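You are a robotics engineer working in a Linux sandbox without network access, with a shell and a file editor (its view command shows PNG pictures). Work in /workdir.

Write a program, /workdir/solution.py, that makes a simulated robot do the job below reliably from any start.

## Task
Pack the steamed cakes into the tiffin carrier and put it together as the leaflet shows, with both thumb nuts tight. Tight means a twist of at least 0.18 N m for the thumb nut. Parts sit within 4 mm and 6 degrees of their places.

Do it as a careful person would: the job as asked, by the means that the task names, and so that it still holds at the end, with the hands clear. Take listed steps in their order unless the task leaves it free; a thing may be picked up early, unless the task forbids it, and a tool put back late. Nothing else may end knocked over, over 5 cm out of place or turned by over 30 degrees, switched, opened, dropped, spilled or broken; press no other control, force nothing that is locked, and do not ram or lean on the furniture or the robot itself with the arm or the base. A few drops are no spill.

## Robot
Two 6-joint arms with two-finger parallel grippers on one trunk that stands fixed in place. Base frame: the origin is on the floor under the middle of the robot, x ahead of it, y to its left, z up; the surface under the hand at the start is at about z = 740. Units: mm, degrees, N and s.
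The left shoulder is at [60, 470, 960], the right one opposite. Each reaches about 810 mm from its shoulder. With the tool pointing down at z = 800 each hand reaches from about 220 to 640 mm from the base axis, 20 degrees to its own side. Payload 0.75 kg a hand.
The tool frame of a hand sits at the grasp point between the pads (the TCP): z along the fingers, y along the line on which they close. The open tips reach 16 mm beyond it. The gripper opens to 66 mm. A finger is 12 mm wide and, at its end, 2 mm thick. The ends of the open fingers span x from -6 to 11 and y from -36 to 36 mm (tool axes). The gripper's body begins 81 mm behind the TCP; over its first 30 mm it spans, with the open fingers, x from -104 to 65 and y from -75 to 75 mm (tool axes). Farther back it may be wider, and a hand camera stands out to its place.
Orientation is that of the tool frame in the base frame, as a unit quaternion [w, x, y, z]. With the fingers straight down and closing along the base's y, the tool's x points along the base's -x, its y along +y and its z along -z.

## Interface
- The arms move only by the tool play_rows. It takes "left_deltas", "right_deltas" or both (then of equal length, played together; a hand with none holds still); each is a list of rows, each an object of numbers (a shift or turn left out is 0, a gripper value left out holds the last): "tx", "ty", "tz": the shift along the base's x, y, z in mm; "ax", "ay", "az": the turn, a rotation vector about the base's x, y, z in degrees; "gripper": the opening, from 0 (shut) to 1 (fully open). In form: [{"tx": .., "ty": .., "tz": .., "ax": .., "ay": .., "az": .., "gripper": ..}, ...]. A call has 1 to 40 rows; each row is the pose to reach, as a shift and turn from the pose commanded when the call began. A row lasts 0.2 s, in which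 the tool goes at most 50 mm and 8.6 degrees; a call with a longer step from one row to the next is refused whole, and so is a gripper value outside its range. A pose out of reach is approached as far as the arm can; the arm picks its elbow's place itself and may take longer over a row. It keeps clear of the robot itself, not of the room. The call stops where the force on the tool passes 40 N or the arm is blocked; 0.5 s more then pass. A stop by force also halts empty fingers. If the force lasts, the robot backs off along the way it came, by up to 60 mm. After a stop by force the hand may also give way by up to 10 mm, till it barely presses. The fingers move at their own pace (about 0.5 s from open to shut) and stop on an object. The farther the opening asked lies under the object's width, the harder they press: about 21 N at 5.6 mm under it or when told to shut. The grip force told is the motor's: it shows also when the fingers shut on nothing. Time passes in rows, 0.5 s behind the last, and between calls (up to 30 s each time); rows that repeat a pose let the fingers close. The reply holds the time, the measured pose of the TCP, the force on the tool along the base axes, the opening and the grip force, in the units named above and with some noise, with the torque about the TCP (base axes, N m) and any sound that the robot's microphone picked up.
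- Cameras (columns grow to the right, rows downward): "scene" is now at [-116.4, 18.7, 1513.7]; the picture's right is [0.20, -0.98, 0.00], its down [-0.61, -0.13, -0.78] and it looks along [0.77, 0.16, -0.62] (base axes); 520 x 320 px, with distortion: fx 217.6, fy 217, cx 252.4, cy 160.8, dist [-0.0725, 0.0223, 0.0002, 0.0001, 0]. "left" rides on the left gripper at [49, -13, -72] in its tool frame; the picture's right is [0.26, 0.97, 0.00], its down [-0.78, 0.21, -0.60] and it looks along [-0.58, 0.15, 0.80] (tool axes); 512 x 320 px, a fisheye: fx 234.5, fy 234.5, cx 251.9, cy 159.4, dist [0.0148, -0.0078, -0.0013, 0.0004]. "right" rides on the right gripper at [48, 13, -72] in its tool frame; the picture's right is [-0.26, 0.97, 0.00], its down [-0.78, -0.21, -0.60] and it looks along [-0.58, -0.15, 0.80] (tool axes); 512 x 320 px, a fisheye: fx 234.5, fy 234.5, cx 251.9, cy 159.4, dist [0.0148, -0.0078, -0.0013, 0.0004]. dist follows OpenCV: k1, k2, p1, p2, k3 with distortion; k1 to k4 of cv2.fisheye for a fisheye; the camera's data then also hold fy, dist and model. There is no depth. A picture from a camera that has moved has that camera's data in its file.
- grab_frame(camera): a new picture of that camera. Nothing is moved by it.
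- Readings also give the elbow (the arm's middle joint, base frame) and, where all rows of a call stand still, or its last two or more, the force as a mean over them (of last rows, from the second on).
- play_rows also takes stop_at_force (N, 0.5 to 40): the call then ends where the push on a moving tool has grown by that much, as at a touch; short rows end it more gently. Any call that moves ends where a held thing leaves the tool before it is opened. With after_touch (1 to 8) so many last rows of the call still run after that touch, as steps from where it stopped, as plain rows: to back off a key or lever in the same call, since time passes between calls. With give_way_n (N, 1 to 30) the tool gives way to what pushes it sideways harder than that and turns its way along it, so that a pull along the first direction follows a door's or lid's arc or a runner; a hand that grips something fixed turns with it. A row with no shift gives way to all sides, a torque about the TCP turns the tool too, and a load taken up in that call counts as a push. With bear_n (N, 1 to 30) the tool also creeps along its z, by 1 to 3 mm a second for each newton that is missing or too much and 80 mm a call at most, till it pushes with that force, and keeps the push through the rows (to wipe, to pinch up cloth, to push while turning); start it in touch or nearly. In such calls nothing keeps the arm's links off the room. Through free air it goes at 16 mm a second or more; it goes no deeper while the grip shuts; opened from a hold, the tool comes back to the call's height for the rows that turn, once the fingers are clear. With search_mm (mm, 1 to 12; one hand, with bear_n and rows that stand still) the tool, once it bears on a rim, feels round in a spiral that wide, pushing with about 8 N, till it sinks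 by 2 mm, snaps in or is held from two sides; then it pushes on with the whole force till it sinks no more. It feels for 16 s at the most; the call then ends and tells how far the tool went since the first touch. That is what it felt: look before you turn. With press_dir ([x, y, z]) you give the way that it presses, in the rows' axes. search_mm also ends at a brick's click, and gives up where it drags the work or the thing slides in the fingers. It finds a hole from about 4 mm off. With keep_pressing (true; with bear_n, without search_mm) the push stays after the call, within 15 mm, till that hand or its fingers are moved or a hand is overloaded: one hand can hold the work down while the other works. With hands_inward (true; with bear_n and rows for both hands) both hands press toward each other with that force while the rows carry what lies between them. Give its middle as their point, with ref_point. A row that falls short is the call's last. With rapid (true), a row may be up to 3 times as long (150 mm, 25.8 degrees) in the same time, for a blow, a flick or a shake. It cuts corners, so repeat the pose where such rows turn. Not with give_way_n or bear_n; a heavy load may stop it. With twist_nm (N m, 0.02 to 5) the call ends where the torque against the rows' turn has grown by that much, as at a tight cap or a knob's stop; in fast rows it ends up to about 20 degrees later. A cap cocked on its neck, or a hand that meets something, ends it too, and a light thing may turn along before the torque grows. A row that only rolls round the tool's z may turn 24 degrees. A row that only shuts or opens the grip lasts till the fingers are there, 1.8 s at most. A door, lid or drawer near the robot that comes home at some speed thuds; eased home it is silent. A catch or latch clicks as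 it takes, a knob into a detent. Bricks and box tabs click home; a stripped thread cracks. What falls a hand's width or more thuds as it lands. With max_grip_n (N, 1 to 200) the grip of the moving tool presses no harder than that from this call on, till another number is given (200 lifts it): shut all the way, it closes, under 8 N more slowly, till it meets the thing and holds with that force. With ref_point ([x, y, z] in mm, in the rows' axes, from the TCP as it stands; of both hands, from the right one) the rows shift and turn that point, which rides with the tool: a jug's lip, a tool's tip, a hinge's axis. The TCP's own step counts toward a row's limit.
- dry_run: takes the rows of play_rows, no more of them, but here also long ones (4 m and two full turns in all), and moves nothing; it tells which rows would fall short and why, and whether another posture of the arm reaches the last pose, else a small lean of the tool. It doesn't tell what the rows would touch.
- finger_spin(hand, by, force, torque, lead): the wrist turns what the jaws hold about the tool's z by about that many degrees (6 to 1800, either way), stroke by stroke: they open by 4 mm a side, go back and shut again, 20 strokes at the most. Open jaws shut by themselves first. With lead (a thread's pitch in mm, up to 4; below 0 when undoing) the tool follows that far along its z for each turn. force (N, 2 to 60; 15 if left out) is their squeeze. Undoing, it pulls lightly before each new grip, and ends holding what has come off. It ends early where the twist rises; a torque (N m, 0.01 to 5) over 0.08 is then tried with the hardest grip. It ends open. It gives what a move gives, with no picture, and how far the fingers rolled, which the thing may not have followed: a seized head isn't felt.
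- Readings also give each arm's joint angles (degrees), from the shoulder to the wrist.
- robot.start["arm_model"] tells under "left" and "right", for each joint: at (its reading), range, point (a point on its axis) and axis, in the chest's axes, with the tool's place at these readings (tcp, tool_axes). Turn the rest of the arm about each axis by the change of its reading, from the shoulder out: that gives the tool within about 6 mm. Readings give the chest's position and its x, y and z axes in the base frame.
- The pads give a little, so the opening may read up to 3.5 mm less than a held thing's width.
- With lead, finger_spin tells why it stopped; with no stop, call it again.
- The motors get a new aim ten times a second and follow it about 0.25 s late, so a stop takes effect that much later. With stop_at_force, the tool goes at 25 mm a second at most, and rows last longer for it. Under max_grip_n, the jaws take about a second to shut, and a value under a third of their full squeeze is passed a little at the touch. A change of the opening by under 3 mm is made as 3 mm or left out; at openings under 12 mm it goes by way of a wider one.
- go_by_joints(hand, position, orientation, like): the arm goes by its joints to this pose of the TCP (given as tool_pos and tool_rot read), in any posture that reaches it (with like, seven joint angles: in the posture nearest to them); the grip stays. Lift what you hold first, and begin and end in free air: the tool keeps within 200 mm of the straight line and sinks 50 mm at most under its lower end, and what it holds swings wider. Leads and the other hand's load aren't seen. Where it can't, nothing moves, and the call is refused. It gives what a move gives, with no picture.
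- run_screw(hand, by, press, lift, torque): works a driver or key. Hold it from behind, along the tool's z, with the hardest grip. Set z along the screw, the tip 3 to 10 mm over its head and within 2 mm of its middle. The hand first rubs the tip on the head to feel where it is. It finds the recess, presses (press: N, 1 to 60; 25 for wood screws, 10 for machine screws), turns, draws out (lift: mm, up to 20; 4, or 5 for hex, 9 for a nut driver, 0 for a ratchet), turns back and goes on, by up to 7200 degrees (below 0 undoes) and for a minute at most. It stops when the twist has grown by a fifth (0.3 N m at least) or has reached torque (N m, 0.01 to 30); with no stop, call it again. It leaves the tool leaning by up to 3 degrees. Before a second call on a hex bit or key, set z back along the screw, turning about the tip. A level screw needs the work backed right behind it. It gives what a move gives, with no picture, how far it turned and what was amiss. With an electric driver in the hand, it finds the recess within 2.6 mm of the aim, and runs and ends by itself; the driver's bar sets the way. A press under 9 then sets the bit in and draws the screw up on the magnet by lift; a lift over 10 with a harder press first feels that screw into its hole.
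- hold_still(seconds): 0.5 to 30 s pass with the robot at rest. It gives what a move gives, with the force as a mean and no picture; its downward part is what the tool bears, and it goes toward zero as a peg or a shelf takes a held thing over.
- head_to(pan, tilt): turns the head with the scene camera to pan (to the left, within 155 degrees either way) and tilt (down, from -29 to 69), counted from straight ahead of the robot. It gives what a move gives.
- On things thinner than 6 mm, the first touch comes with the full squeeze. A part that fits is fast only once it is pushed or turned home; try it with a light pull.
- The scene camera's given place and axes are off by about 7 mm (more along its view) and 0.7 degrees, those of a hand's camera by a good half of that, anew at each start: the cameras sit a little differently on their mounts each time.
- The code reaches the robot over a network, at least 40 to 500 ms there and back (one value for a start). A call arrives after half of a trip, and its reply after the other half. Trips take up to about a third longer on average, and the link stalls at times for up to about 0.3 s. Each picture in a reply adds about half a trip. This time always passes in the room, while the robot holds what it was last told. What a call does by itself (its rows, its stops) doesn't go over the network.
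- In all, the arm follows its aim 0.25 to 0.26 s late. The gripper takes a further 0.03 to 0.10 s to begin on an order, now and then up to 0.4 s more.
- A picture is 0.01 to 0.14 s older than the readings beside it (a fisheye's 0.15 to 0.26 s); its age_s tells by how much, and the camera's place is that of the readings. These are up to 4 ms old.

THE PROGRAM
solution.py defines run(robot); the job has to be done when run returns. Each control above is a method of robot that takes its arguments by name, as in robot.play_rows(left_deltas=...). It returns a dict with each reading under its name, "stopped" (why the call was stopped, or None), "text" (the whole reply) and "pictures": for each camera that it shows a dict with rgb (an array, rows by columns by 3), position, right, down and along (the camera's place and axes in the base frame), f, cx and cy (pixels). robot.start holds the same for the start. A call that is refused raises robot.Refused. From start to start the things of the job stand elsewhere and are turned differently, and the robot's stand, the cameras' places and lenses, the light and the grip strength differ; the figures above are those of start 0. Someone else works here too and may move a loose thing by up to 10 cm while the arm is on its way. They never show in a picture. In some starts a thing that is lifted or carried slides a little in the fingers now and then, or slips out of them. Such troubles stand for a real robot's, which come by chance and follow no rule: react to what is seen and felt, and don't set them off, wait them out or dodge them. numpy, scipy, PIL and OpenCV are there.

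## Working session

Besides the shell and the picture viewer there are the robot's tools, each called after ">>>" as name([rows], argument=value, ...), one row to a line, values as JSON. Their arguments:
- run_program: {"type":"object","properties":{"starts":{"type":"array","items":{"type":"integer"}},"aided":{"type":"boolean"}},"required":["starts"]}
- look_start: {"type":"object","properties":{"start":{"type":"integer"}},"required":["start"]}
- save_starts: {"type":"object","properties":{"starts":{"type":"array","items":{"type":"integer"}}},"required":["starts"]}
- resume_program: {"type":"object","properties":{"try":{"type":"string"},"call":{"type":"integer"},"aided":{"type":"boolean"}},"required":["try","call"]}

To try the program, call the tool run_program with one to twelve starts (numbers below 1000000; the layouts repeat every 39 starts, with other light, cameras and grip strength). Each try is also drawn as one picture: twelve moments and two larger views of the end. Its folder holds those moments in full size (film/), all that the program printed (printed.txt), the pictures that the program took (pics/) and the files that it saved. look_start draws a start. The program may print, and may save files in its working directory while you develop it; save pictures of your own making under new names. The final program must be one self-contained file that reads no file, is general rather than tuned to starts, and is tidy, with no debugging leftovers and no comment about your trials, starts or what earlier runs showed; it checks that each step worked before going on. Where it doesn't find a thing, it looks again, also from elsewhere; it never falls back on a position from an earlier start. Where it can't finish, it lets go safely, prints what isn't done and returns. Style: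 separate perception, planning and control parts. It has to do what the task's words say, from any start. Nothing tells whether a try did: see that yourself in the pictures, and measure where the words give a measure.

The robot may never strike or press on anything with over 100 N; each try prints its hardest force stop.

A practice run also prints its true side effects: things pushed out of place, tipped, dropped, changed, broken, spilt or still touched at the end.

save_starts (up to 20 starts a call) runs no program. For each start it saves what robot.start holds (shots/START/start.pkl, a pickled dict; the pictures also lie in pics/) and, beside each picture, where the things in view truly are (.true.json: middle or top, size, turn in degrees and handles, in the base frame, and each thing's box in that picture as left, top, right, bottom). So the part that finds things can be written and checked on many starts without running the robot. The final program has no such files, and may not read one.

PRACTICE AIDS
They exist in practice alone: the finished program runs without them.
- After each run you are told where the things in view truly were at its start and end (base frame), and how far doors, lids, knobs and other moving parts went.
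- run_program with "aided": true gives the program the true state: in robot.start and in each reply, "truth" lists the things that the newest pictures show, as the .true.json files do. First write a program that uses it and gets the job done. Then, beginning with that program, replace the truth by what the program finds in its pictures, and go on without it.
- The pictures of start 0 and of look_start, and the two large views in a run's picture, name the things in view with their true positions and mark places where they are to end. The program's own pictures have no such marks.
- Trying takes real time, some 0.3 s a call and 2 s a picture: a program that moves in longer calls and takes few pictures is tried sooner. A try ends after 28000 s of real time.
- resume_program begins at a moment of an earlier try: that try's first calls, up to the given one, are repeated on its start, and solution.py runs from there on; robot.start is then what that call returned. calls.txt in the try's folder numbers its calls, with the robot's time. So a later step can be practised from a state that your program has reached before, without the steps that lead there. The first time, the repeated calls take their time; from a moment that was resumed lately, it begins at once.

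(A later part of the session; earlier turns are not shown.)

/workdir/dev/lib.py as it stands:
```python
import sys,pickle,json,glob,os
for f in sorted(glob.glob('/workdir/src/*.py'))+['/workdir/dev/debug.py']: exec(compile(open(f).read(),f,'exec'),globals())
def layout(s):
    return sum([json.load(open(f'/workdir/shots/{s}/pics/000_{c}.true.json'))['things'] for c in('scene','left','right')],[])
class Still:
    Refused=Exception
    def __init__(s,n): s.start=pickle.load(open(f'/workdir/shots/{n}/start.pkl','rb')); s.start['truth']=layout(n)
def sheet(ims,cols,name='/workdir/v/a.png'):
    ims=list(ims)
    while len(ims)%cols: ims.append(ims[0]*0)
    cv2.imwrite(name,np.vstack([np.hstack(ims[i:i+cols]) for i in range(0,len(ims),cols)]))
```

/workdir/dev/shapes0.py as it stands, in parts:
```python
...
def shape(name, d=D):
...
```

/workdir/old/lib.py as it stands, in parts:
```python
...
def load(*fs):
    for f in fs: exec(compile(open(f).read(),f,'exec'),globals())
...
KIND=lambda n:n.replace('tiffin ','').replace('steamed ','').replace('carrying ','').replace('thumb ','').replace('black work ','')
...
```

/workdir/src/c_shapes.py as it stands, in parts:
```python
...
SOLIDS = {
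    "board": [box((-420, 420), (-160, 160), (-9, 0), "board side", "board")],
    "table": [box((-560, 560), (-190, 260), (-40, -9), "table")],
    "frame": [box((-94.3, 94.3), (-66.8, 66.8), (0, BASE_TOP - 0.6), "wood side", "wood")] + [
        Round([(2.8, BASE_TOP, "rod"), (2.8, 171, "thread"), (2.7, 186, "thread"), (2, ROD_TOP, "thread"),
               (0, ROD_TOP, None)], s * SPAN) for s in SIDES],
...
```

>>> run_program(starts=[27,14,21], aided=true)

```text
start 27: the program ran to its end; ended at 38 s after 23 calls; force stops 0; side effects: none; picture: runs/010_start27/film.png
truly, at the start (base frame, mm): tiffin frame middle [500.0, 135.0, 842.0], turned -90.0 degrees; green tiffin pan middle [582.0, 528.0, 774.0], turned 97.0 degrees; green steamed cake middle [322.0, 505.0, 768.0], turned -30.0 degrees; green steamed cake middle [445.0, -230.0, 768.0], turned -90.0 degrees; yellow tiffin pan middle [525.0, -83.0, 774.0], turned -90.0 degrees; brown steamed cake middle [437.0, 474.0, 768.0], turned 177.0 degrees; brown steamed cake middle [514.0, -283.0, 768.0], turned 45.0 degrees; pink tiffin pan middle [367.0, 353.0, 774.0], turned -90.0 degrees; pink steamed cake middle [450.0, 588.0, 760.0], turned 170.0 degrees; pink steamed cake middle [290.0, -234.0, 768.0], turned -167.0 degrees; tiffin cover middle [367.0, -83.0, 760.0], turned -90.0 degrees; carrying handle middle [387.0, 135.0, 778.0], turned -90.0 degrees; thumb nut middle [302.0, 188.0, 756.0], turned -50.0 degrees; thumb nut middle [313.0, 102.0, 756.0], turned -8.0 degrees; black work board middle [445.0, 135.0, 744.0], turned -90.0 degrees; prayer mat middle [470.0, -445.0, 742.0], its own corners [[292.0, -327.0, 741.0], [292.0, -566.0, 741.0], [649.0, -568.0, 741.0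], [649.0, -321.0, 741.0]], 100% lying open
truly, at the end (base frame, mm): tiffin frame middle [492.0, 281.0, 842.0], turned -56.0 degrees; green tiffin pan middle [582.0, 528.0, 774.0], turned 97.0 degrees; green steamed cake middle [322.0, 505.0, 768.0], turned -30.0 degrees; green steamed cake middle [445.0, -230.0, 768.0], turned -90.0 degrees; yellow tiffin pan middle [525.0, -83.0, 774.0], turned -90.0 degrees; brown steamed cake middle [437.0, 474.0, 768.0], turned 177.0 degrees; brown steamed cake middle [514.0, -283.0, 768.0], turned 45.0 degrees; pink tiffin pan middle [349.0, 375.0, 774.0], turned -87.0 degrees; pink steamed cake middle [450.0, 588.0, 760.0], turned 170.0 degrees; pink steamed cake middle [290.0, -234.0, 768.0], turned -167.0 degrees; tiffin cover middle [367.0, -83.0, 760.0], turned -90.0 degrees; carrying handle middle [387.0, 135.0, 778.0], turned -90.0 degrees; thumb nut middle [302.0, 188.0, 756.0], turned -50.0 degrees; thumb nut middle [313.0, 102.0, 756.0], turned -8.0 degrees; black work board middle [445.0, 135.0, 744.0], turned -90.0 degrees; prayer mat middle [470.0, -445.0, 742.0], its own corners [[292.0, -327.0, 741.0], [292.0, -566.0, 741.0], [649.0, -568.0, 741.0], [649.0, -321.0, 741.0]], 100% lying open
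wall start 2372.148823738098
  [0] look 0.3s [] 
  [0] look 0.3s [] 
board [444.7 135.  749. ]
  [3] look 0.2s [] 
  [5] look 0.4s [] BAD [('pink cake', 18, 0.22)]
  [7] look 0.2s [] 
gap 5.6 29.2
  [13] look 0.2s [('frame', 243, 0.94)] BAD [('green cake', 51, 0.51)]
[497.7 137.7 749.9] yaw -88.8 tilt 0.8 hand [493.7 211.9 919. ] yaw -0.1 tilt 23.5 [4.7, -3.2, -4.0] [-0.12, 0.16, 0.12] 5.6 [([498.0, 137.0, 843.0], -89.0, 0)]
  [15] look 0.3s [('frame', 250, 0.93)] BAD [('pink pan', 115, 0.46)]
[496.7 150.9 757.2] yaw -88.8 tilt 4.9 hand [493.1 212.3 932.1] yaw -0.8 tilt 22.7 [6.9, -5.9, -7.1] [0.32, 0.11, 0.09] 5.9 [([497.0, 143.0, 850.0], -89.0, 5)]
  [17] look 0.4s [('frame', 258, 0.91)] BAD [('green cake', 51, 0.49), ('pink pan', 77, 0.19)]
[495.8 161.9 773.3] yaw -90.1 tilt 8.7 hand [493.6 212.6 952.1] yaw -1.0 tilt 22.7 [4.2, -3.8, -7.9] [0.27, 0.02, 0.0] 6.3 [([494.0, 148.0, 865.0], -90.0, 9)]
  [19] look 0.3s [('frame', 248, 0.08)] BAD [('green pan', 40, 0.5), ('green cake', 42, 0.48), ('pink pan', 115, 0.13), ('frame', 248, 0.08)]
[479.1 280.1 784.1] yaw -74.7 tilt 8.4 [([502.0, 285.0, 872.0], -44.0, 12)]
[0.6, 0.7, -1.2]
  [23] look 0.3s [('frame', 198, 0.9)] BAD [('green pan', 77, 0.51), ('pink pan', 228, 0.07)]
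[492.5 281.6 749. ] yaw -55.8 tilt 0.0 [([492.0, 281.0, 842.0], -56.0, 0)]
real 46.00349807739258 robot 37.8 wall end 2418.152325153351

start 14: the program ran to its end; ended at 34 s after 23 calls; force stops 0; side effects: none; picture: runs/010_start14/film.png
truly, at the start (base frame, mm): tiffin frame middle [500.0, 285.0, 842.0], turned -90.0 degrees; green tiffin pan middle [525.0, 503.0, 774.0], turned -90.0 degrees; green steamed cake middle [438.0, 718.0, 764.0], turned 109.0 degrees; green steamed cake middle [429.0, -130.0, 768.0], turned 22.0 degrees; yellow tiffin pan middle [525.0, 67.0, 774.0], turned -90.0 degrees; brown steamed cake middle [466.0, 630.0, 768.0], turned 176.0 degrees; brown steamed cake middle [554.0, -115.0, 768.0], turned -143.0 degrees; pink tiffin pan middle [367.0, 503.0, 774.0], turned -90.0 degrees; pink steamed cake middle [544.0, 688.0, 768.0], turned -64.0 degrees; pink steamed cake middle [360.0, -80.0, 768.0], turned -90.0 degrees; tiffin cover middle [367.0, 67.0, 760.0], turned -90.0 degrees; carrying handle middle [387.0, 285.0, 778.0], turned -90.0 degrees; thumb nut middle [288.0, 370.0, 756.0], turned -135.0 degrees; thumb nut middle [311.0, 219.0, 756.0], turned 51.0 degrees; black work board middle [445.0, 285.0, 744.0], turned -90.0 degrees; leaflet middle [743.0, 376.0, 873.0], turned -89.0 degrees
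truly, at the end (base frame, mm): tiffin frame middle [500.0, 285.0, 842.0], turned -90.0 degrees; green tiffin pan middle [525.0, 503.0, 774.0], turned -90.0 degrees; green steamed cake middle [438.0, 718.0, 764.0], turned 109.0 degrees; green steamed cake middle [429.0, -130.0, 768.0], turned 22.0 degrees; yellow tiffin pan middle [525.0, 67.0, 774.0], turned -90.0 degrees; brown steamed cake middle [369.0, 537.0, 772.0], turned -176.0 degrees; brown steamed cake middle [554.0, -115.0, 768.0], turned -143.0 degrees; pink tiffin pan middle [372.0, 510.0, 774.0], turned -82.0 degrees; pink steamed cake middle [360.0, -80.0, 768.0], turned -90.0 degrees; tiffin cover middle [367.0, 67.0, 760.0], turned -90.0 degrees; carrying handle middle [387.0, 285.0, 778.0], turned -90.0 degrees; thumb nut middle [288.0, 370.0, 756.0], turned -135.0 degrees; thumb nut middle [311.0, 219.0, 756.0], turned 51.0 degrees; black work board middle [445.0, 285.0, 744.0], turned -90.0 degrees; prayer mat middle [470.0, -295.0, 742.0], its own corners [[292.0, -177.0, 741.0], [292.0, -416.0, 741.0], [649.0, -419.0, 741.0], [649.0, -171.0, 741.0]], 100% lying open; leaflet middle [743.0, 376.0, 873.0], turned -89.0 degrees
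wall start 2370.932909011841
  [0] look 0.4s [] 
  [0] look 0.3s [] 
board [444.7 285.  749. ]
  [3] look 0.2s [] 
  [5] look 0.1s [] 
  [7] look 0.2s [('brown cake', 134, 0.78)] 
err [-0.9  0.9  0.2 -0.2  0.1 -0.1]
time_s: 17.5 | left_tool_pos: [466.5, 631.5, 773.7] | left_tool_rot: [-0.009, -0.566, 0.825, 0.009] | left_ft_force: [-0.6, -0.1, 1.0] | left_mean force: [-2.45, -1.26, 0.33] | left_torque: [0.04, 0.01, 0.05] | left_finger_gap: 35.2 | left_grip_force: 1.2 | left joints allow a turn about the tool's z of: [220.0, -120.0]
  [11] look 0.2s [('brown cake', 120, 0.6)] 
in hand [ 1.4  0.1 27.6] [ -0.1   0.5 -57. ] time_s: 19.5 | left_tool_pos: [467.3, 632.6, 848.9] | left_tool_rot: [-0.011, -0.566, 0.824, 0.012] | left_ft_force: [1.8, 0.7, -1.4] | left_torque: [0.05, -0.01, 0.01] | left_finger_gap: 35.2 | left_grip_force: 3.0 | left joints allow a turn about the tool's z of: [220.0, -120.0]
  [13] look 0.2s [('brown cake', 112, 0.49)] BAD [('brown cake', 112, 0.49)]
cake [ 4.9  0.8 72.1] [0.3 0.4 0.3] tilt 0.8 [5.6, 1.1, -2.1] 35.2
  [18] look 0.2s [('brown cake', 112, 0.41)] BAD [('brown cake', 112, 0.41)]
cake [-0.1  0.  12.7] [0.3 0.3 0.3] tilt 0.2 [2.6, 1.0, -1.3] 35.2
  [20] look 0.1s [('brown cake', 112, 0.42)] BAD [('brown cake', 112, 0.42)]
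cake [1.4 0.2 2.1] [0.3 0.3 0.3] tilt 0.5 [0.3, 1.2, 1.3] 35.2
time_s: 31.6 | left_tool_pos: [369.1, 530.8, 782.0] | left_tool_rot: [-0.006, -0.563, 0.827, 0.012] | left_ft_force: [0.6, -0.3, 0.1] | left_mean force: [0.42, -0.86, 0.95] | left_torque: [0.01, -0.02, 0.0] | left_finger_gap: 44.2 | left_grip_force: 0.1 | left joints allow a turn about the tool's z of: [230.0, -110.0]
  [23] look 0.3s [('brown cake', 127, 0.75)] BAD [('pink pan', 485, 0.08)]
cake [1.5 4.5 1.5] [0.6 0.5 0.6] tilt 4.2 [3.5, 2.5, -2.7] 44.2
[([369.0, 537.0, 772.0], -176.0, 0), ([554.0, -115.0, 768.0], -143.0, 0)] [([372.0, 510.0, 774.0], -82.0, 0)]
real 43.66718912124634 robot 33.4 wall end 2414.6001012325287

start 21: the program ran to its end; ended at 103 s after 64 calls; force stops 0; side effects: none; picture: runs/010_start21/film.png
truly, at the start (base frame, mm): tiffin frame middle [549.0, 305.0, 842.0], turned -91.0 degrees; green tiffin pan middle [579.0, 522.0, 774.0], turned -91.0 degrees; green steamed cake middle [400.0, 707.0, 768.0], turned 64.0 degrees; green steamed cake middle [486.0, -59.0, 768.0], turned -91.0 degrees; yellow tiffin pan middle [569.0, 86.0, 774.0], turned -91.0 degrees; brown steamed cake middle [518.0, 713.0, 768.0], turned 54.0 degrees; brown steamed cake middle [569.0, -42.0, 768.0], turned -7.0 degrees; pink tiffin pan middle [372.0, 526.0, 774.0], turned 78.0 degrees; pink steamed cake middle [594.0, 702.0, 768.0], turned -41.0 degrees; pink steamed cake middle [344.0, -68.0, 768.0], turned -120.0 degrees; tiffin cover middle [388.0, 96.0, 760.0], turned -70.0 degrees; carrying handle middle [436.0, 307.0, 778.0], turned -91.0 degrees; thumb nut middle [358.0, 371.0, 756.0], turned 95.0 degrees; thumb nut middle [379.0, 242.0, 756.0], turned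 164.0 degrees; black work board middle [494.0, 306.0, 744.0], turned -91.0 degrees
truly, at the end (base frame, mm): tiffin frame middle [521.0, 348.0, 844.0], turned -119.0 degrees; green tiffin pan middle [580.0, 522.0, 774.0], turned -91.0 degrees; green steamed cake middle [400.0, 707.0, 768.0], turned 64.0 degrees; green steamed cake middle [486.0, -59.0, 768.0], turned -91.0 degrees; yellow tiffin pan middle [569.0, 86.0, 774.0], turned -91.0 degrees; brown steamed cake middle [518.0, 713.0, 768.0], turned 54.0 degrees; brown steamed cake middle [569.0, -42.0, 768.0], turned -7.0 degrees; pink tiffin pan middle [373.0, 526.0, 774.0], turned 78.0 degrees; pink steamed cake middle [594.0, 702.0, 768.0], turned -41.0 degrees; pink steamed cake middle [345.0, -68.0, 768.0], turned -120.0 degrees; tiffin cover middle [388.0, 96.0, 760.0], turned -70.0 degrees; carrying handle middle [423.0, 311.0, 778.0], turned -101.0 degrees; thumb nut middle [727.0, 394.0, 747.0], turned 10.0 degrees; thumb nut middle [379.0, 242.0, 756.0], turned 164.0 degrees; black work board middle [494.0, 306.0, 744.0], turned -91.0 degrees; prayer mat middle [520.0, -295.0, 742.0], its own corners [[342.0, -177.0, 741.0], [342.0, -416.0, 741.0], [699.0, -418.0, 741.0], [699.0, -171.0, 741.0]], 100% lying open
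] BAD [('green pan', 115, 0.53)]
nut [1.3 0.8 8.1] tilt 0.7 [3.5, -0.1, 1.2] [0.0, 0.11, -0.01] 24.7 j6 108.4 z 965.3640369847936 t 33.8
nut [-0.3 -0.   3. ] tilt 0.1 [-10.2, 3.2, -2.4] [-0.07, -0.08, -0.01] 24.7 j6 108.4 z 960.3208499354274 t 36.5
  [25] look 0.2s [('nut', 62, 1.0)] BAD [('green pan', 97, 0.53)]
nut [1.6 0.5 0.1] tilt 0.9 [3.0, -0.4, 9.0] [-0.03, 0.25, 0.0] 24.7 j6 108.4 z 957.2420384779662 t 38.5
  [27] look 0.3s [('nut', 59, 0.69)] BAD [('frame', 174, 0.51), ('green pan', 116, 0.32), ('yellow pan', 43, 0.07), ('cover', 16, 0.44), ('nut', 34, 0.21), ('board', 115, 0.38)]
nut [ 1.6 -0.2  3.3] tilt 2.4 [-7.4, 0.9, 4.6] [-0.05, 0.01, 0.11] 24.7 j6 -67.1 z 956.5244765050417 t 42.7
time_s: 42.7 | left_tool_pos: [552.5, 380.4, 955.6] | left_tool_rot: [0.002, 0.618, 0.786, -0.021] | left_ft_force: [-7.4, 0.9, 4.6] | left_torque: [-0.05, 0.01, 0.11] | left_finger_gap: 24.7 | left_grip_force: 32.4 | left joints allow a turn about the tool's z of: [100.0, -240.0]
  [28] SOUND ['heard: thud']
[-2.2  1.6 -6.1]
  [33] look 0.3s [('nut', 0, 0.0)] BAD [('green cake', 30, 0.03)]
nut [ 1.5 -0.2  2.9] tilt 2.2 [-2.2, 0.7, 6.3] [-0.05, 0.07, 0.12] 0.0 j6 -66.4 z 952.9419504334859 t 51.8
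[-2.8 -4.2 -6.4]
  [39] look 0.3s [('nut', 0, 0.0)] BAD [('green cake', 25, 0.08)]
nut [ 1.5 -0.2  2.9] tilt 2.1 [-9.1, 1.8, 3.3] [-0.06, -0.09, 0.09] 0.0 j6 -66.1 z 953.3154111594469 t 61.1
[-1.2 -6.7 -7.1]
  [45] look 0.3s [('nut', 20, 0.15)] BAD [('green cake', 9, 0.0), ('nut', 20, 0.15)]
nut [ 1.5 -0.2  2.9] tilt 2.1 [-13.0, 1.3, 3.8] [-0.08, -0.11, 0.15] 0.0 j6 -66.2 z 943.7477693324614 t 72.3
[  4.7   3.7 -12.4]
  [51] look 0.2s [('nut', 0, 0.0)] BAD [('frame', 180, 0.03), ('green cake', 26, 0.0), ('pink cake', 45, 0.44), ('handle', 224, 0.49)]
nut [ 1.5 -0.1  2.8] tilt 2.1 [-8.4, 0.2, 5.2] [0.04, -0.17, 0.2] 0.0 j6 -67.3 z 939.3886682734963 t 82.7
[  4.3   6.7 -10.4]
  [57] look 0.2s [('nut', 0, 0.0)] BAD [('frame', 169, 0.11), ('green cake', 29, 0.1), ('pink cake', 42, 0.5), ('handle', 233, 0.24)]
nut [ 1.5 -0.1  2.7] tilt 2.0 [-4.2, 0.8, 0.4] [-0.01, 0.08, 0.05] 0.0 j6 -67.4 z 931.9542187208134 t 92.7
[-1.8 -5.6 -0.5]
  [64] look 0.3s [('nut', 89, 0.07)] BAD [('frame', 98, 0.07), ('handle', 183, 0.27), ('nut', 89, 0.07)]
nut [ 1.5 -0.1  2.6] tilt 2.0 [-11.7, 2.9, -3.1] [-0.08, -0.1, -0.08] 40.0 j6 108.5 z 990.4136541233971 t 102.6
[([727.0, 394.0, 747.0], 10.0, 180), ([379.0, 242.0, 756.0], 164.0, 0)]
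real 116.62022590637207 robot 102.6 wall end 2487.4028384685516
```

```bash
cd /workdir && ls runs/010_start21/pics | tr '\n' ' '; cat > dev/om.py <<'EOF'
import sys,cv2,numpy as np,glob
# om.py run_start cols scale numbers... : overlays (o) or raw pictures (p prefix); crop with CROP=x0,y0,x1,y1
import os
r,_,st=sys.argv[1].partition(':')
d=glob.glob(f'/workdir/runs/{int(r):03d}_start{st or "*"}')[0]; cols=int(sys.argv[2]); s=float(sys.argv[3]); ims=[]
crop=[int(v) for v in os.environ.get('CROP','0,0,512,320').split(',')]
for n in sys.argv[4:]:
    f=glob.glob(f'{d}/pics/{int(n[1:]):03d}_*.png')[0] if n[0]=='p' else f'{d}/o{int(n):04d}.jpg'
    im=cv2.imread(f); k=im.shape[0]//320; im=im[k*crop[1]:k*crop[3],k*crop[0]:k*crop[2]]
    im=cv2.resize(im,(int((crop[2]-crop[0])*s),int((crop[3]-crop[1])*s)),interpolation=cv2.INTER_AREA if k>s else cv2.INTER_CUBIC)
    cv2.putText(im,n,(5,18),0,0.6,(0,0,255),2); ims.append(im)
while len(ims)%cols: ims.append(np.zeros_like(ims[0]))
cv2.imwrite('/workdir/v/a.png',np.vstack([np.hstack(ims[i:i+cols]) for i in range(0,len(ims),cols)]))
EOF
python dev/om.py 10:21 2 2 25 27 33 64; head -20 runs/010_start21/printed.txt
```

```text
000_left.json 000_left.png 000_right.json 000_right.png 000_scene.json 000_scene.png 004_left.json 004_left.png 006_left.json 006_left.png 010_left.json 010_left.png 016_left.json 016_left.png 019_left.json 019_left.png 026_left.json 026_left.png 031_left.json 031_left.png 033_left.json 033_left.png 041_left.json 041_left.png 048_left.json 048_left.png 056_left.json 056_left.png 064_left.json 064_left.png 072_left.json 072_left.png 080_left.json 080_left.png wall start 2370.7826092243195
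  [0] look 0.4s [] 
  [0] look 0.3s [] 
board [493.9 306.  749. ]
  [3] look 0.2s [] 
  [5] look 0.2s [] 
  [8] look 0.4s [('nut', 90, 0.99)] BAD [('board', 266, 0.17)]
err [-0.5  0.  -0.7  0.1  0.2  0.1]
gap 24.7
  [13] look 0.4s [('nut', 61, 0.69)] BAD [('green cake', 24, 0.42)]
in hand [-0.8  0.4 21.4] [  0.4   0.1 -57. ]
  [15] look 0.1s [('nut', 60, 0.93)] 
  [21] look 0.2s [('nut', 60, 0.95)] BAD [('green pan', 115, 0.53)]
nut [1.3 0.8 8.1] tilt 0.7 [3.5, -0.1, 1.2] [0.0, 0.11, -0.01] 24.7 j6 108.4 z 965.3640369847936 t 33.8
nut [-0.3 -0.   3. ] tilt 0.1 [-10.2, 3.2, -2.4] [-0.07, -0.08, -0.01] 24.7 j6 108.4 z 960.3208499354274 t 36.5
  [25] look 0.2s [('nut', 62, 1.0)] BAD [('green pan', 97, 0.53)]
nut [1.6 0.5 0.1] tilt 0.9 [3.0, -0.4, 9.0] [-0.03, 0.25, 0.0] 24.7 j6 108.4 z 957.2420384779662 t 38.5
  [27] look 0.3s [('nut', 59, 0.69)] BAD [('frame', 174, 0.51), ('green pan', 116, 0.32), ('yellow pan', 43, 0.07), ('cover', 16, 0.44), ('nut', 34, 0.21), ('board', 115, 0.38)]
nut [ 1.6 -0.2  3.3] tilt 2.4 [-7.4, 0.9, 4.6] [-0.05, 0.01, 0.11] 24.7 j6 -67.1 z 956.5244765050417 t 42.7
time_s: 42.7 | left_tool_pos: [552.5, 380.4, 955.6] | left_tool_rot: [0.002, 0.618, 0.786, -0.021] | left_ft_force: [-7.4, 0.9, 4.6] | left_torque: [-0.05, 0.01, 0.11] | left_finger_gap: 24.7 | left_grip_force: 32.4 | left joints allow a turn about the tool's z of: [100.0, -240.0]
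```

View /workdir/v/a.png

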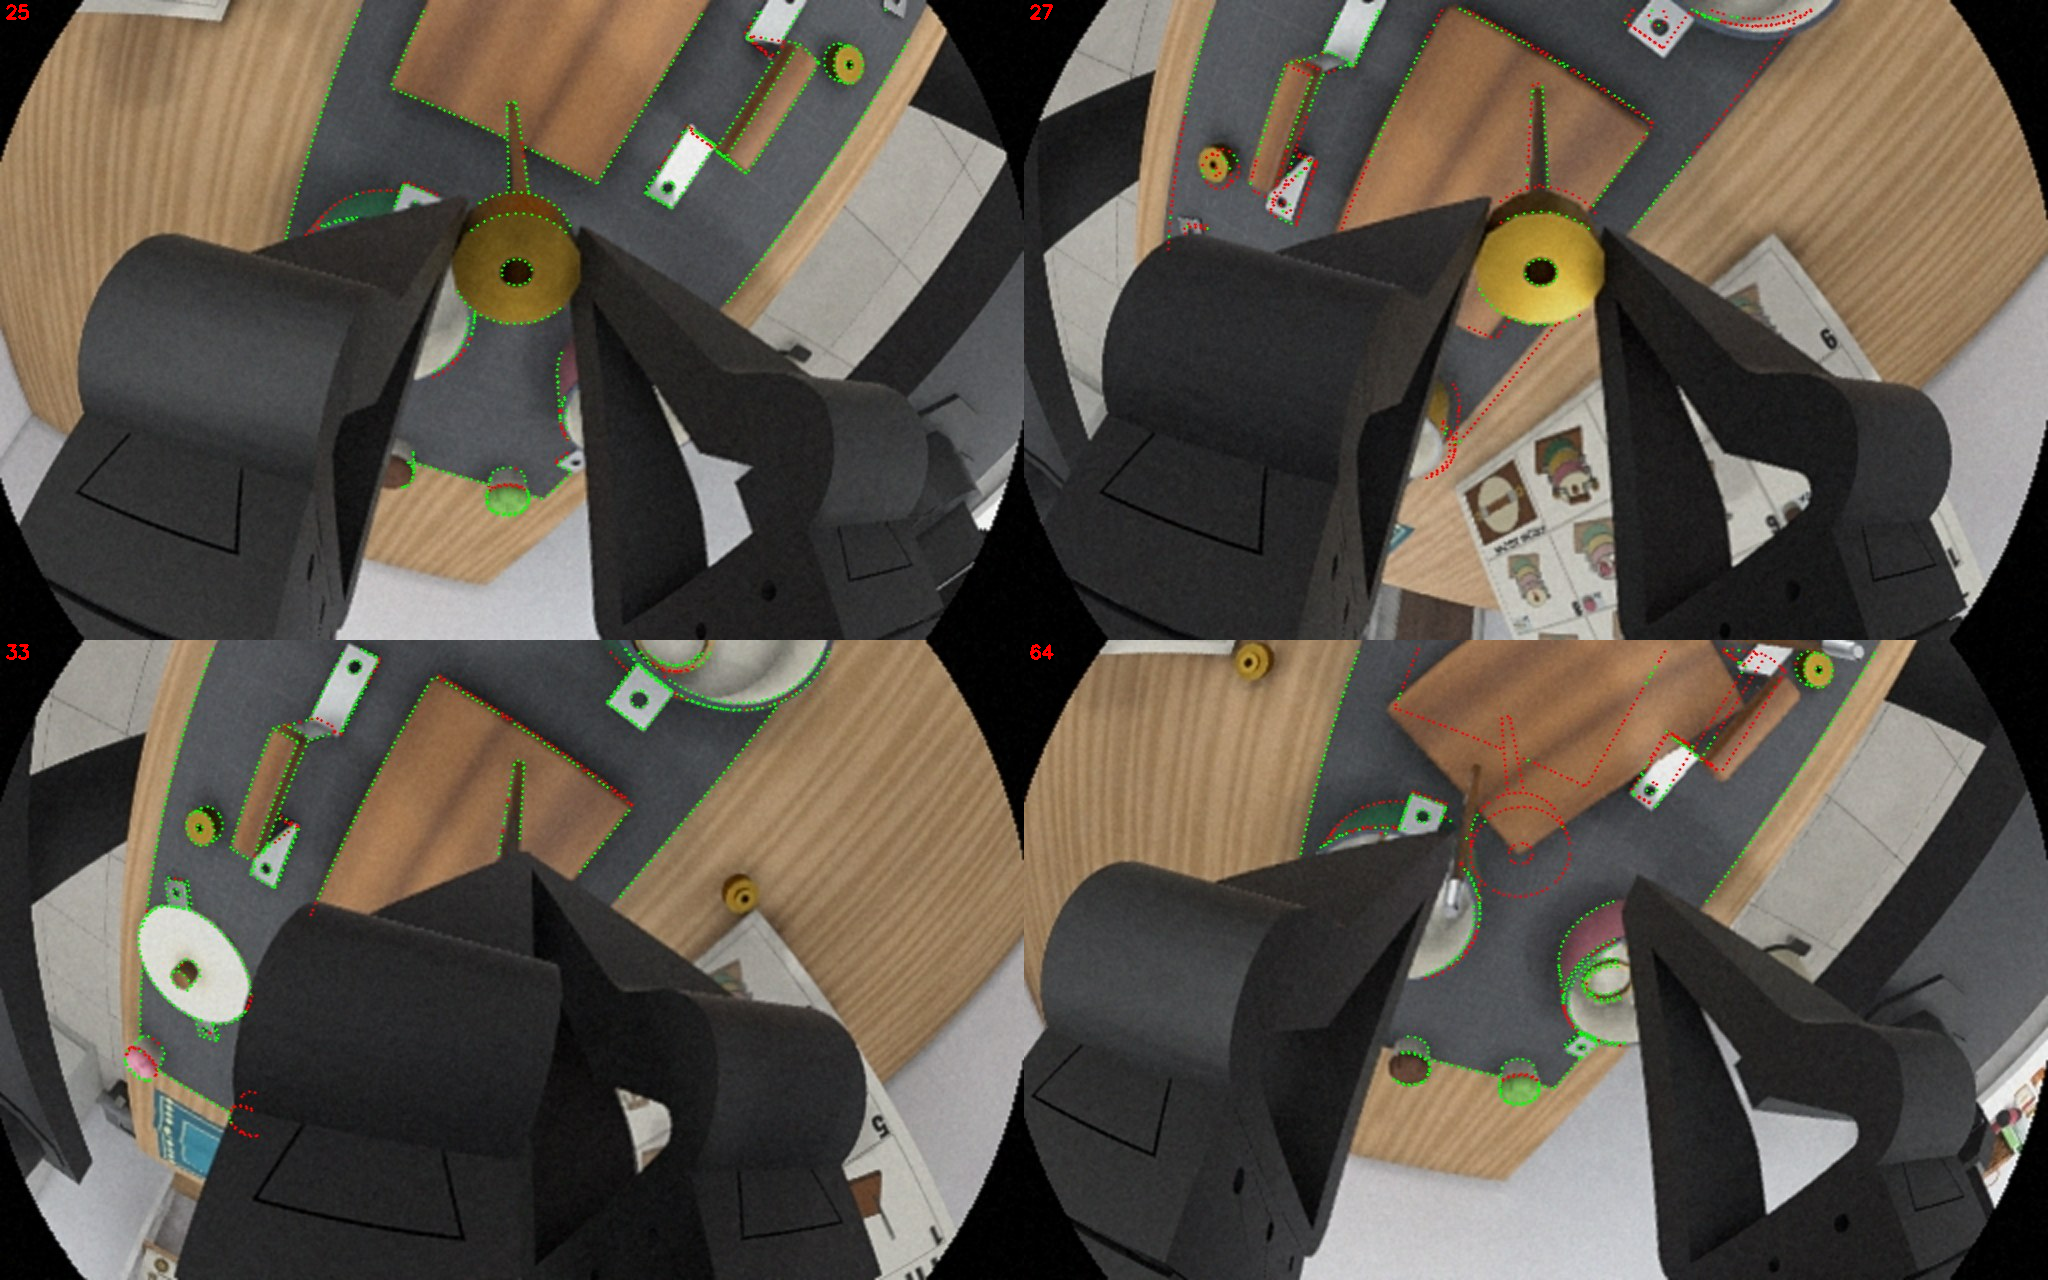

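```bash
cd /workdir && python - <<'EOF'
import cv2,numpy as np
a=cv2.imread('runs/010_start21/pics/041_left.png')[107:147,350:390]
b=cv2.imread('runs/010_start21/pics/080_left.png')[0:40,95:135]
c=cv2.imread('runs/010_start21/pics/080_left.png')[110:150,195:235]
cv2.imwrite('v/a.png',np.hstack([cv2.resize(x,None,fx=12,fy=12,interpolation=cv2.INTER_CUBIC) for x in (a,b,c)]))
import pickle
L=pickle.load(open('runs/009_start14/log.pkl','rb'))
for k,a,r in L['log']:
    if k=='finger_spin': print(a, r['text'][:200], [l for l in r['text'].split('\n') if not l.startswith(('left','right','truth','chest','head'))], r['stopped'])
    if k=='grab_frame': print([(t['centre'],t['yaw'],t['tilt']) for t in r.get('truth',[]) if 'nut' in t['name']])
EOF
```

```text
[([288.0, 370.0, 756.0], -135.0, 0), ([311.0, 219.0, 756.0], 51.0, 0)]
[([288.0, 370.0, 756.0], -135.0, 0), ([311.0, 219.0, 756.0], 51.0, 0)]
[([288.0, 370.0, 756.0], -135.0, 0), ([311.0, 219.0, 756.0], 51.0, 0)]
[([288.0, 370.0, 756.0], -135.0, 0), ([313.0, 218.0, 813.0], 52.0, 0)]
[([288.0, 370.0, 756.0], -135.0, 0), ([500.0, 363.0, 954.0], 52.0, 1)]
[([288.0, 370.0, 756.0], -135.0, 0), ([498.0, 360.0, 945.0], 53.0, 1)]
[([288.0, 370.0, 756.0], -135.0, 0), ([501.0, 361.0, 942.0], 52.0, 1)]
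{'hand': 'left', 'by': 180, 'lead': 1.0, 'force': 15} time_s: 64.3
left_tool_pos: [501.9, 361.4, 946.2]
left_tool_rot: [-0.006, 0.557, 0.83, -0.002]
left_ft_force: [-2.9, 0.4, -0.9]
left_mean force: [-4.18, 0.97, -1.02]
left_torque: [0.08, 0.03, 0.09]
le ['time_s: 64.3', 'fingers rolled: 180.0', 'strokes: 3'] None
[([288.0, 370.0, 756.0], -135.0, 0), ([502.0, 361.0, 936.0], -131.0, 0)]
{'hand': 'left', 'by': 720, 'lead': 1.0, 'force': 15} time_s: 130.0
left_tool_pos: [501.1, 362.0, 939.2]
left_tool_rot: [-0.007, 0.819, 0.573, -0.007]
left_ft_force: [-0.6, 0.0, 1.5]
left_mean force: [-0.22, -0.28, 1.55]
left_torque: [-0.03, 0.09, 0.02]
 ['time_s: 130.0', 'fingers rolled: 341.0', 'strokes: 5'] None
[([288.0, 370.0, 756.0], -135.0, 0), ([502.0, 363.0, 935.0], -112.0, 0)]
[([288.0, 370.0, 756.0], -135.0, 0), ([502.0, 363.0, 935.0], -112.0, 0)]
[([288.0, 370.0, 756.0], -135.0, 0), ([502.0, 363.0, 935.0], -112.0, 0)]
```

View /workdir/v/a.png

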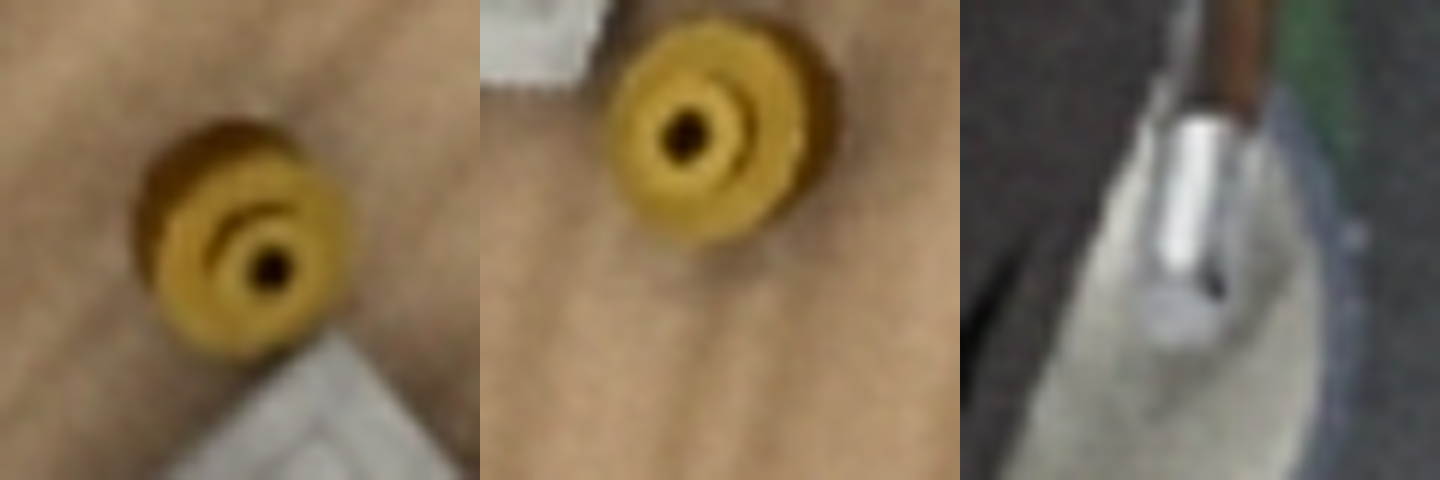

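```bash
cd /workdir && cat > dev/t4.py <<'EOF'
from lib import *
ims=[]
for s in range(39):
    for c in('left','right'):
        J=json.load(open(f'/workdir/shots/{s}/pics/000_{c}.true.json'))['things']; im=cv2.imread(f'/workdir/shots/{s}/pics/000_{c}.png')
        for t in J:
            if t.get('tilt',0)>15 and KIND(t['name']) in SOLIDS:
                b=t['box']; x,y=(b[0]+b[2])//2,(b[1]+b[3])//2
                p=np.pad(im,((30,30),(30,30),(0,0)))[y+6:y+54,x+6:x+54]
                if p.shape[:2]!=(48,48): continue
                p=cv2.resize(p,None,fx=4,fy=4,interpolation=cv2.INTER_CUBIC); cv2.putText(p,f"{s}{c[0]} {t['tilt']}",(2,14),0,.5,(0,0,255),1); ims.append(p)
sheet(ims,8)
for s in range(39):
    L=layout(s); b=[t for t in L if 'board' in t['name']][0]
    print(s,b['centre'][:2],{(KIND(t['name']),tuple(np.subtract(t['centre'],b['centre']).astype(int).tolist()),t['yaw'],t['tilt']) for t in L if t.get('tilt',0)>30})
EOF
cd dev && python t4.py | grep -v 'set()'
```

```text
Traceback (most recent call last):
  File "/workdir/dev/t4.py", line 8, in <module>
    b=t['box']; x,y=(b[0]+b[2])//2,(b[1]+b[3])//2
      ~^^^^^^^
KeyError: 'box'
```

View /workdir/v/a.png

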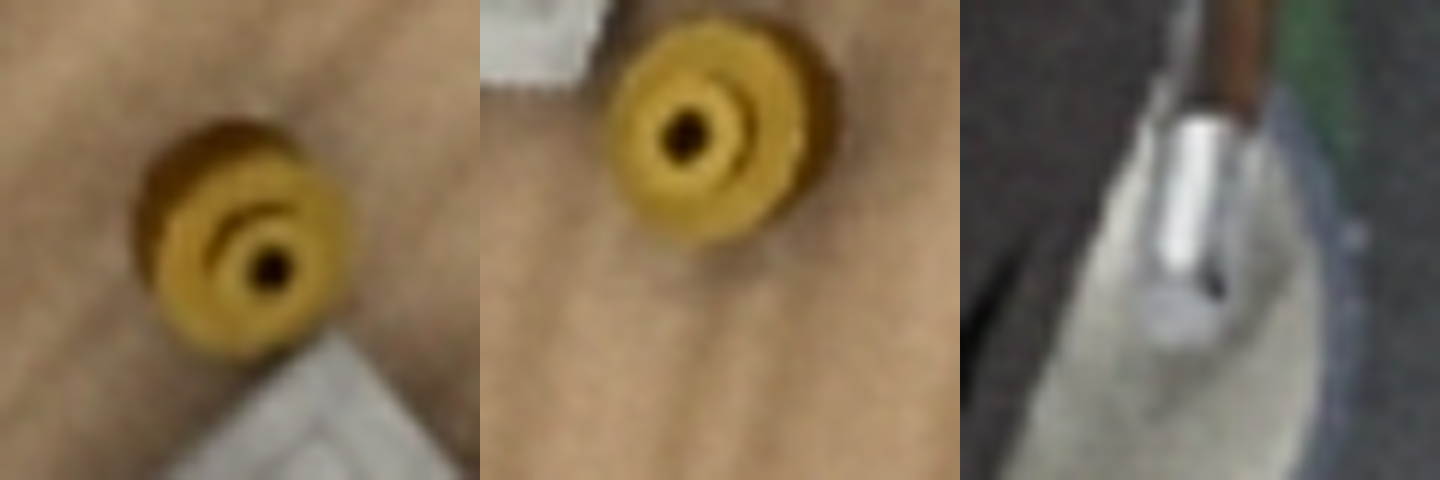

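View /workdir/runs/010_start14/film.png

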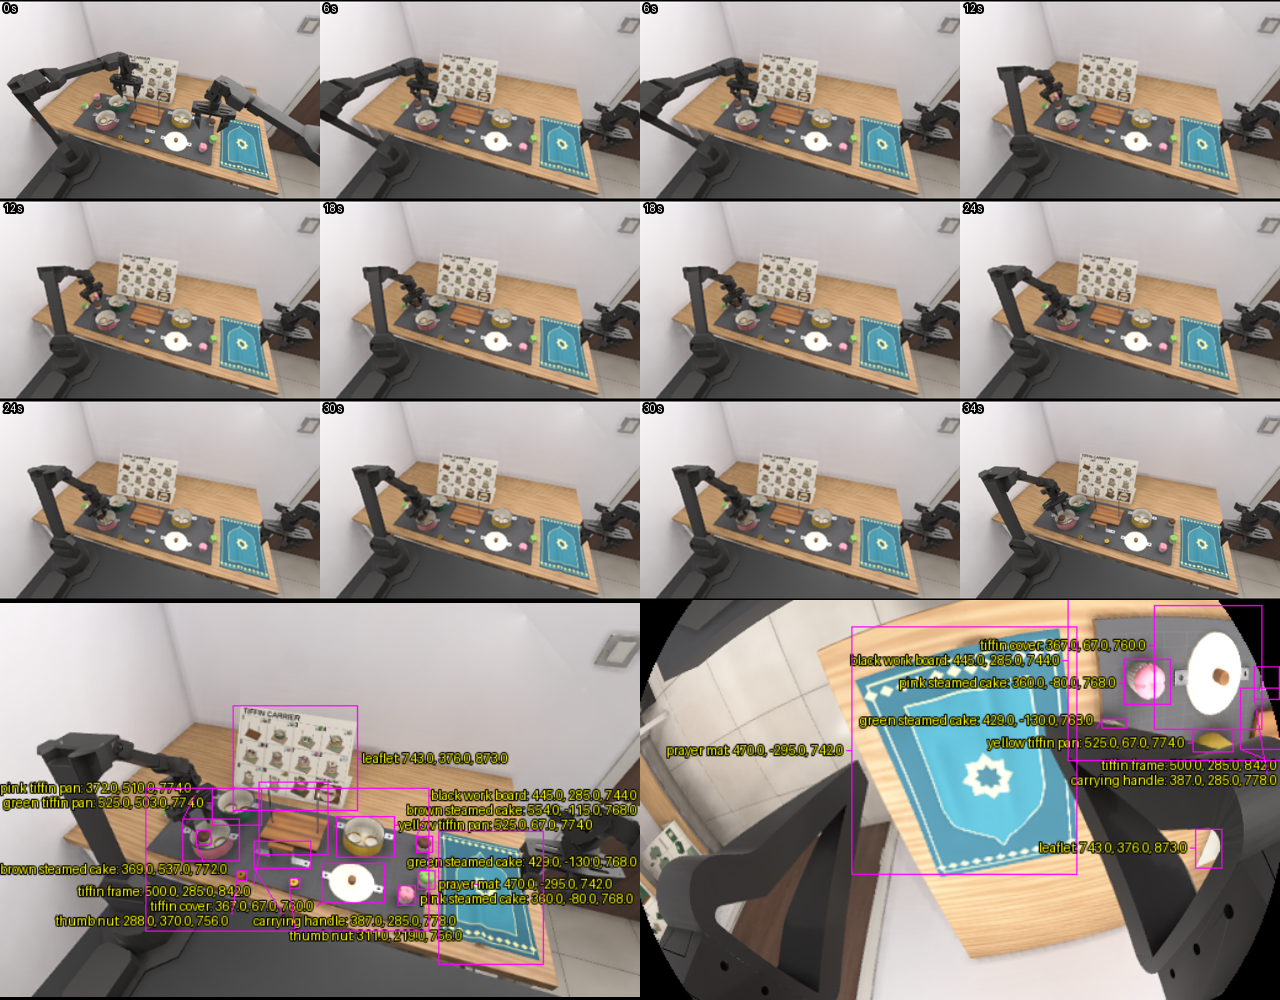

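```bash
cd /workdir/dev && sed -i "s/b=t\['box'\]; x,y=.*/P=pickle.load(open(f'\/workdir\/shots\/{s}\/start.pkl','rb'))['pictures'][c]; x,y=View(P,Node('c',camera_pose(P))).project(np.array(t['centre'])).astype(int); b=t.get('box') or [x,y,x,y]; x,y=(b[0]+b[2])\/\/2,(b[1]+b[3])\/\/2/" t4.py && python t4.py | grep -v 'set()'
```

```text
1 [545.0, 185.0] {('green cake', (105, 454, 16), -37.0, 80)}
5 [495.0, 185.0] {('nut', (-169, 24, 7), -136.0, 49)}
9 [545.0, 185.0] {('green cake', (-85, 450, 16), 35.0, 80)}
13 [445.0, 135.0] {('pink cake', (-49, 453, 16), 1.0, 80)}
16 [545.0, 136.0] {('nut', (-174, -83, 7), 98.0, 48)}
17 [541.0, 149.0] {('green cake', (89, -448, 16), -37.0, 80)}
18 [495.0, 85.0] {('nut', (-169, 50, 7), 63.0, 48), ('brown cake', (-9, 454, 16), -14.0, 80)}
23 [495.0, 85.0] {('brown cake', (130, 448, 17), -55.0, 80)}
24 [545.0, 235.0] {('nut', (-175, 4, 8), 95.0, 90)}
26 [504.0, 140.0] {('brown cake', (1, 450, 17), 31.0, 80)}
27 [445.0, 135.0] {('pink cake', (5, 453, 16), 170.0, 80)}
28 [493.0, 214.0] {('nut', (-175, -21, 8), 82.0, 90)}
30 [445.0, 185.0] {('green cake', (26, 454, 16), 178.0, 80), ('nut', (-175, -13, 8), -92.0, 90)}
31 [545.0, 135.0] {('nut', (-174, -58, 8), -84.0, 90)}
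37 [545.0, 185.0] {('pink cake', (-189, -366, 16), -83.0, 80)}
38 [495.0, 85.0] {('pink cake', (-196, -353, 16), 51.0, 80)}
```

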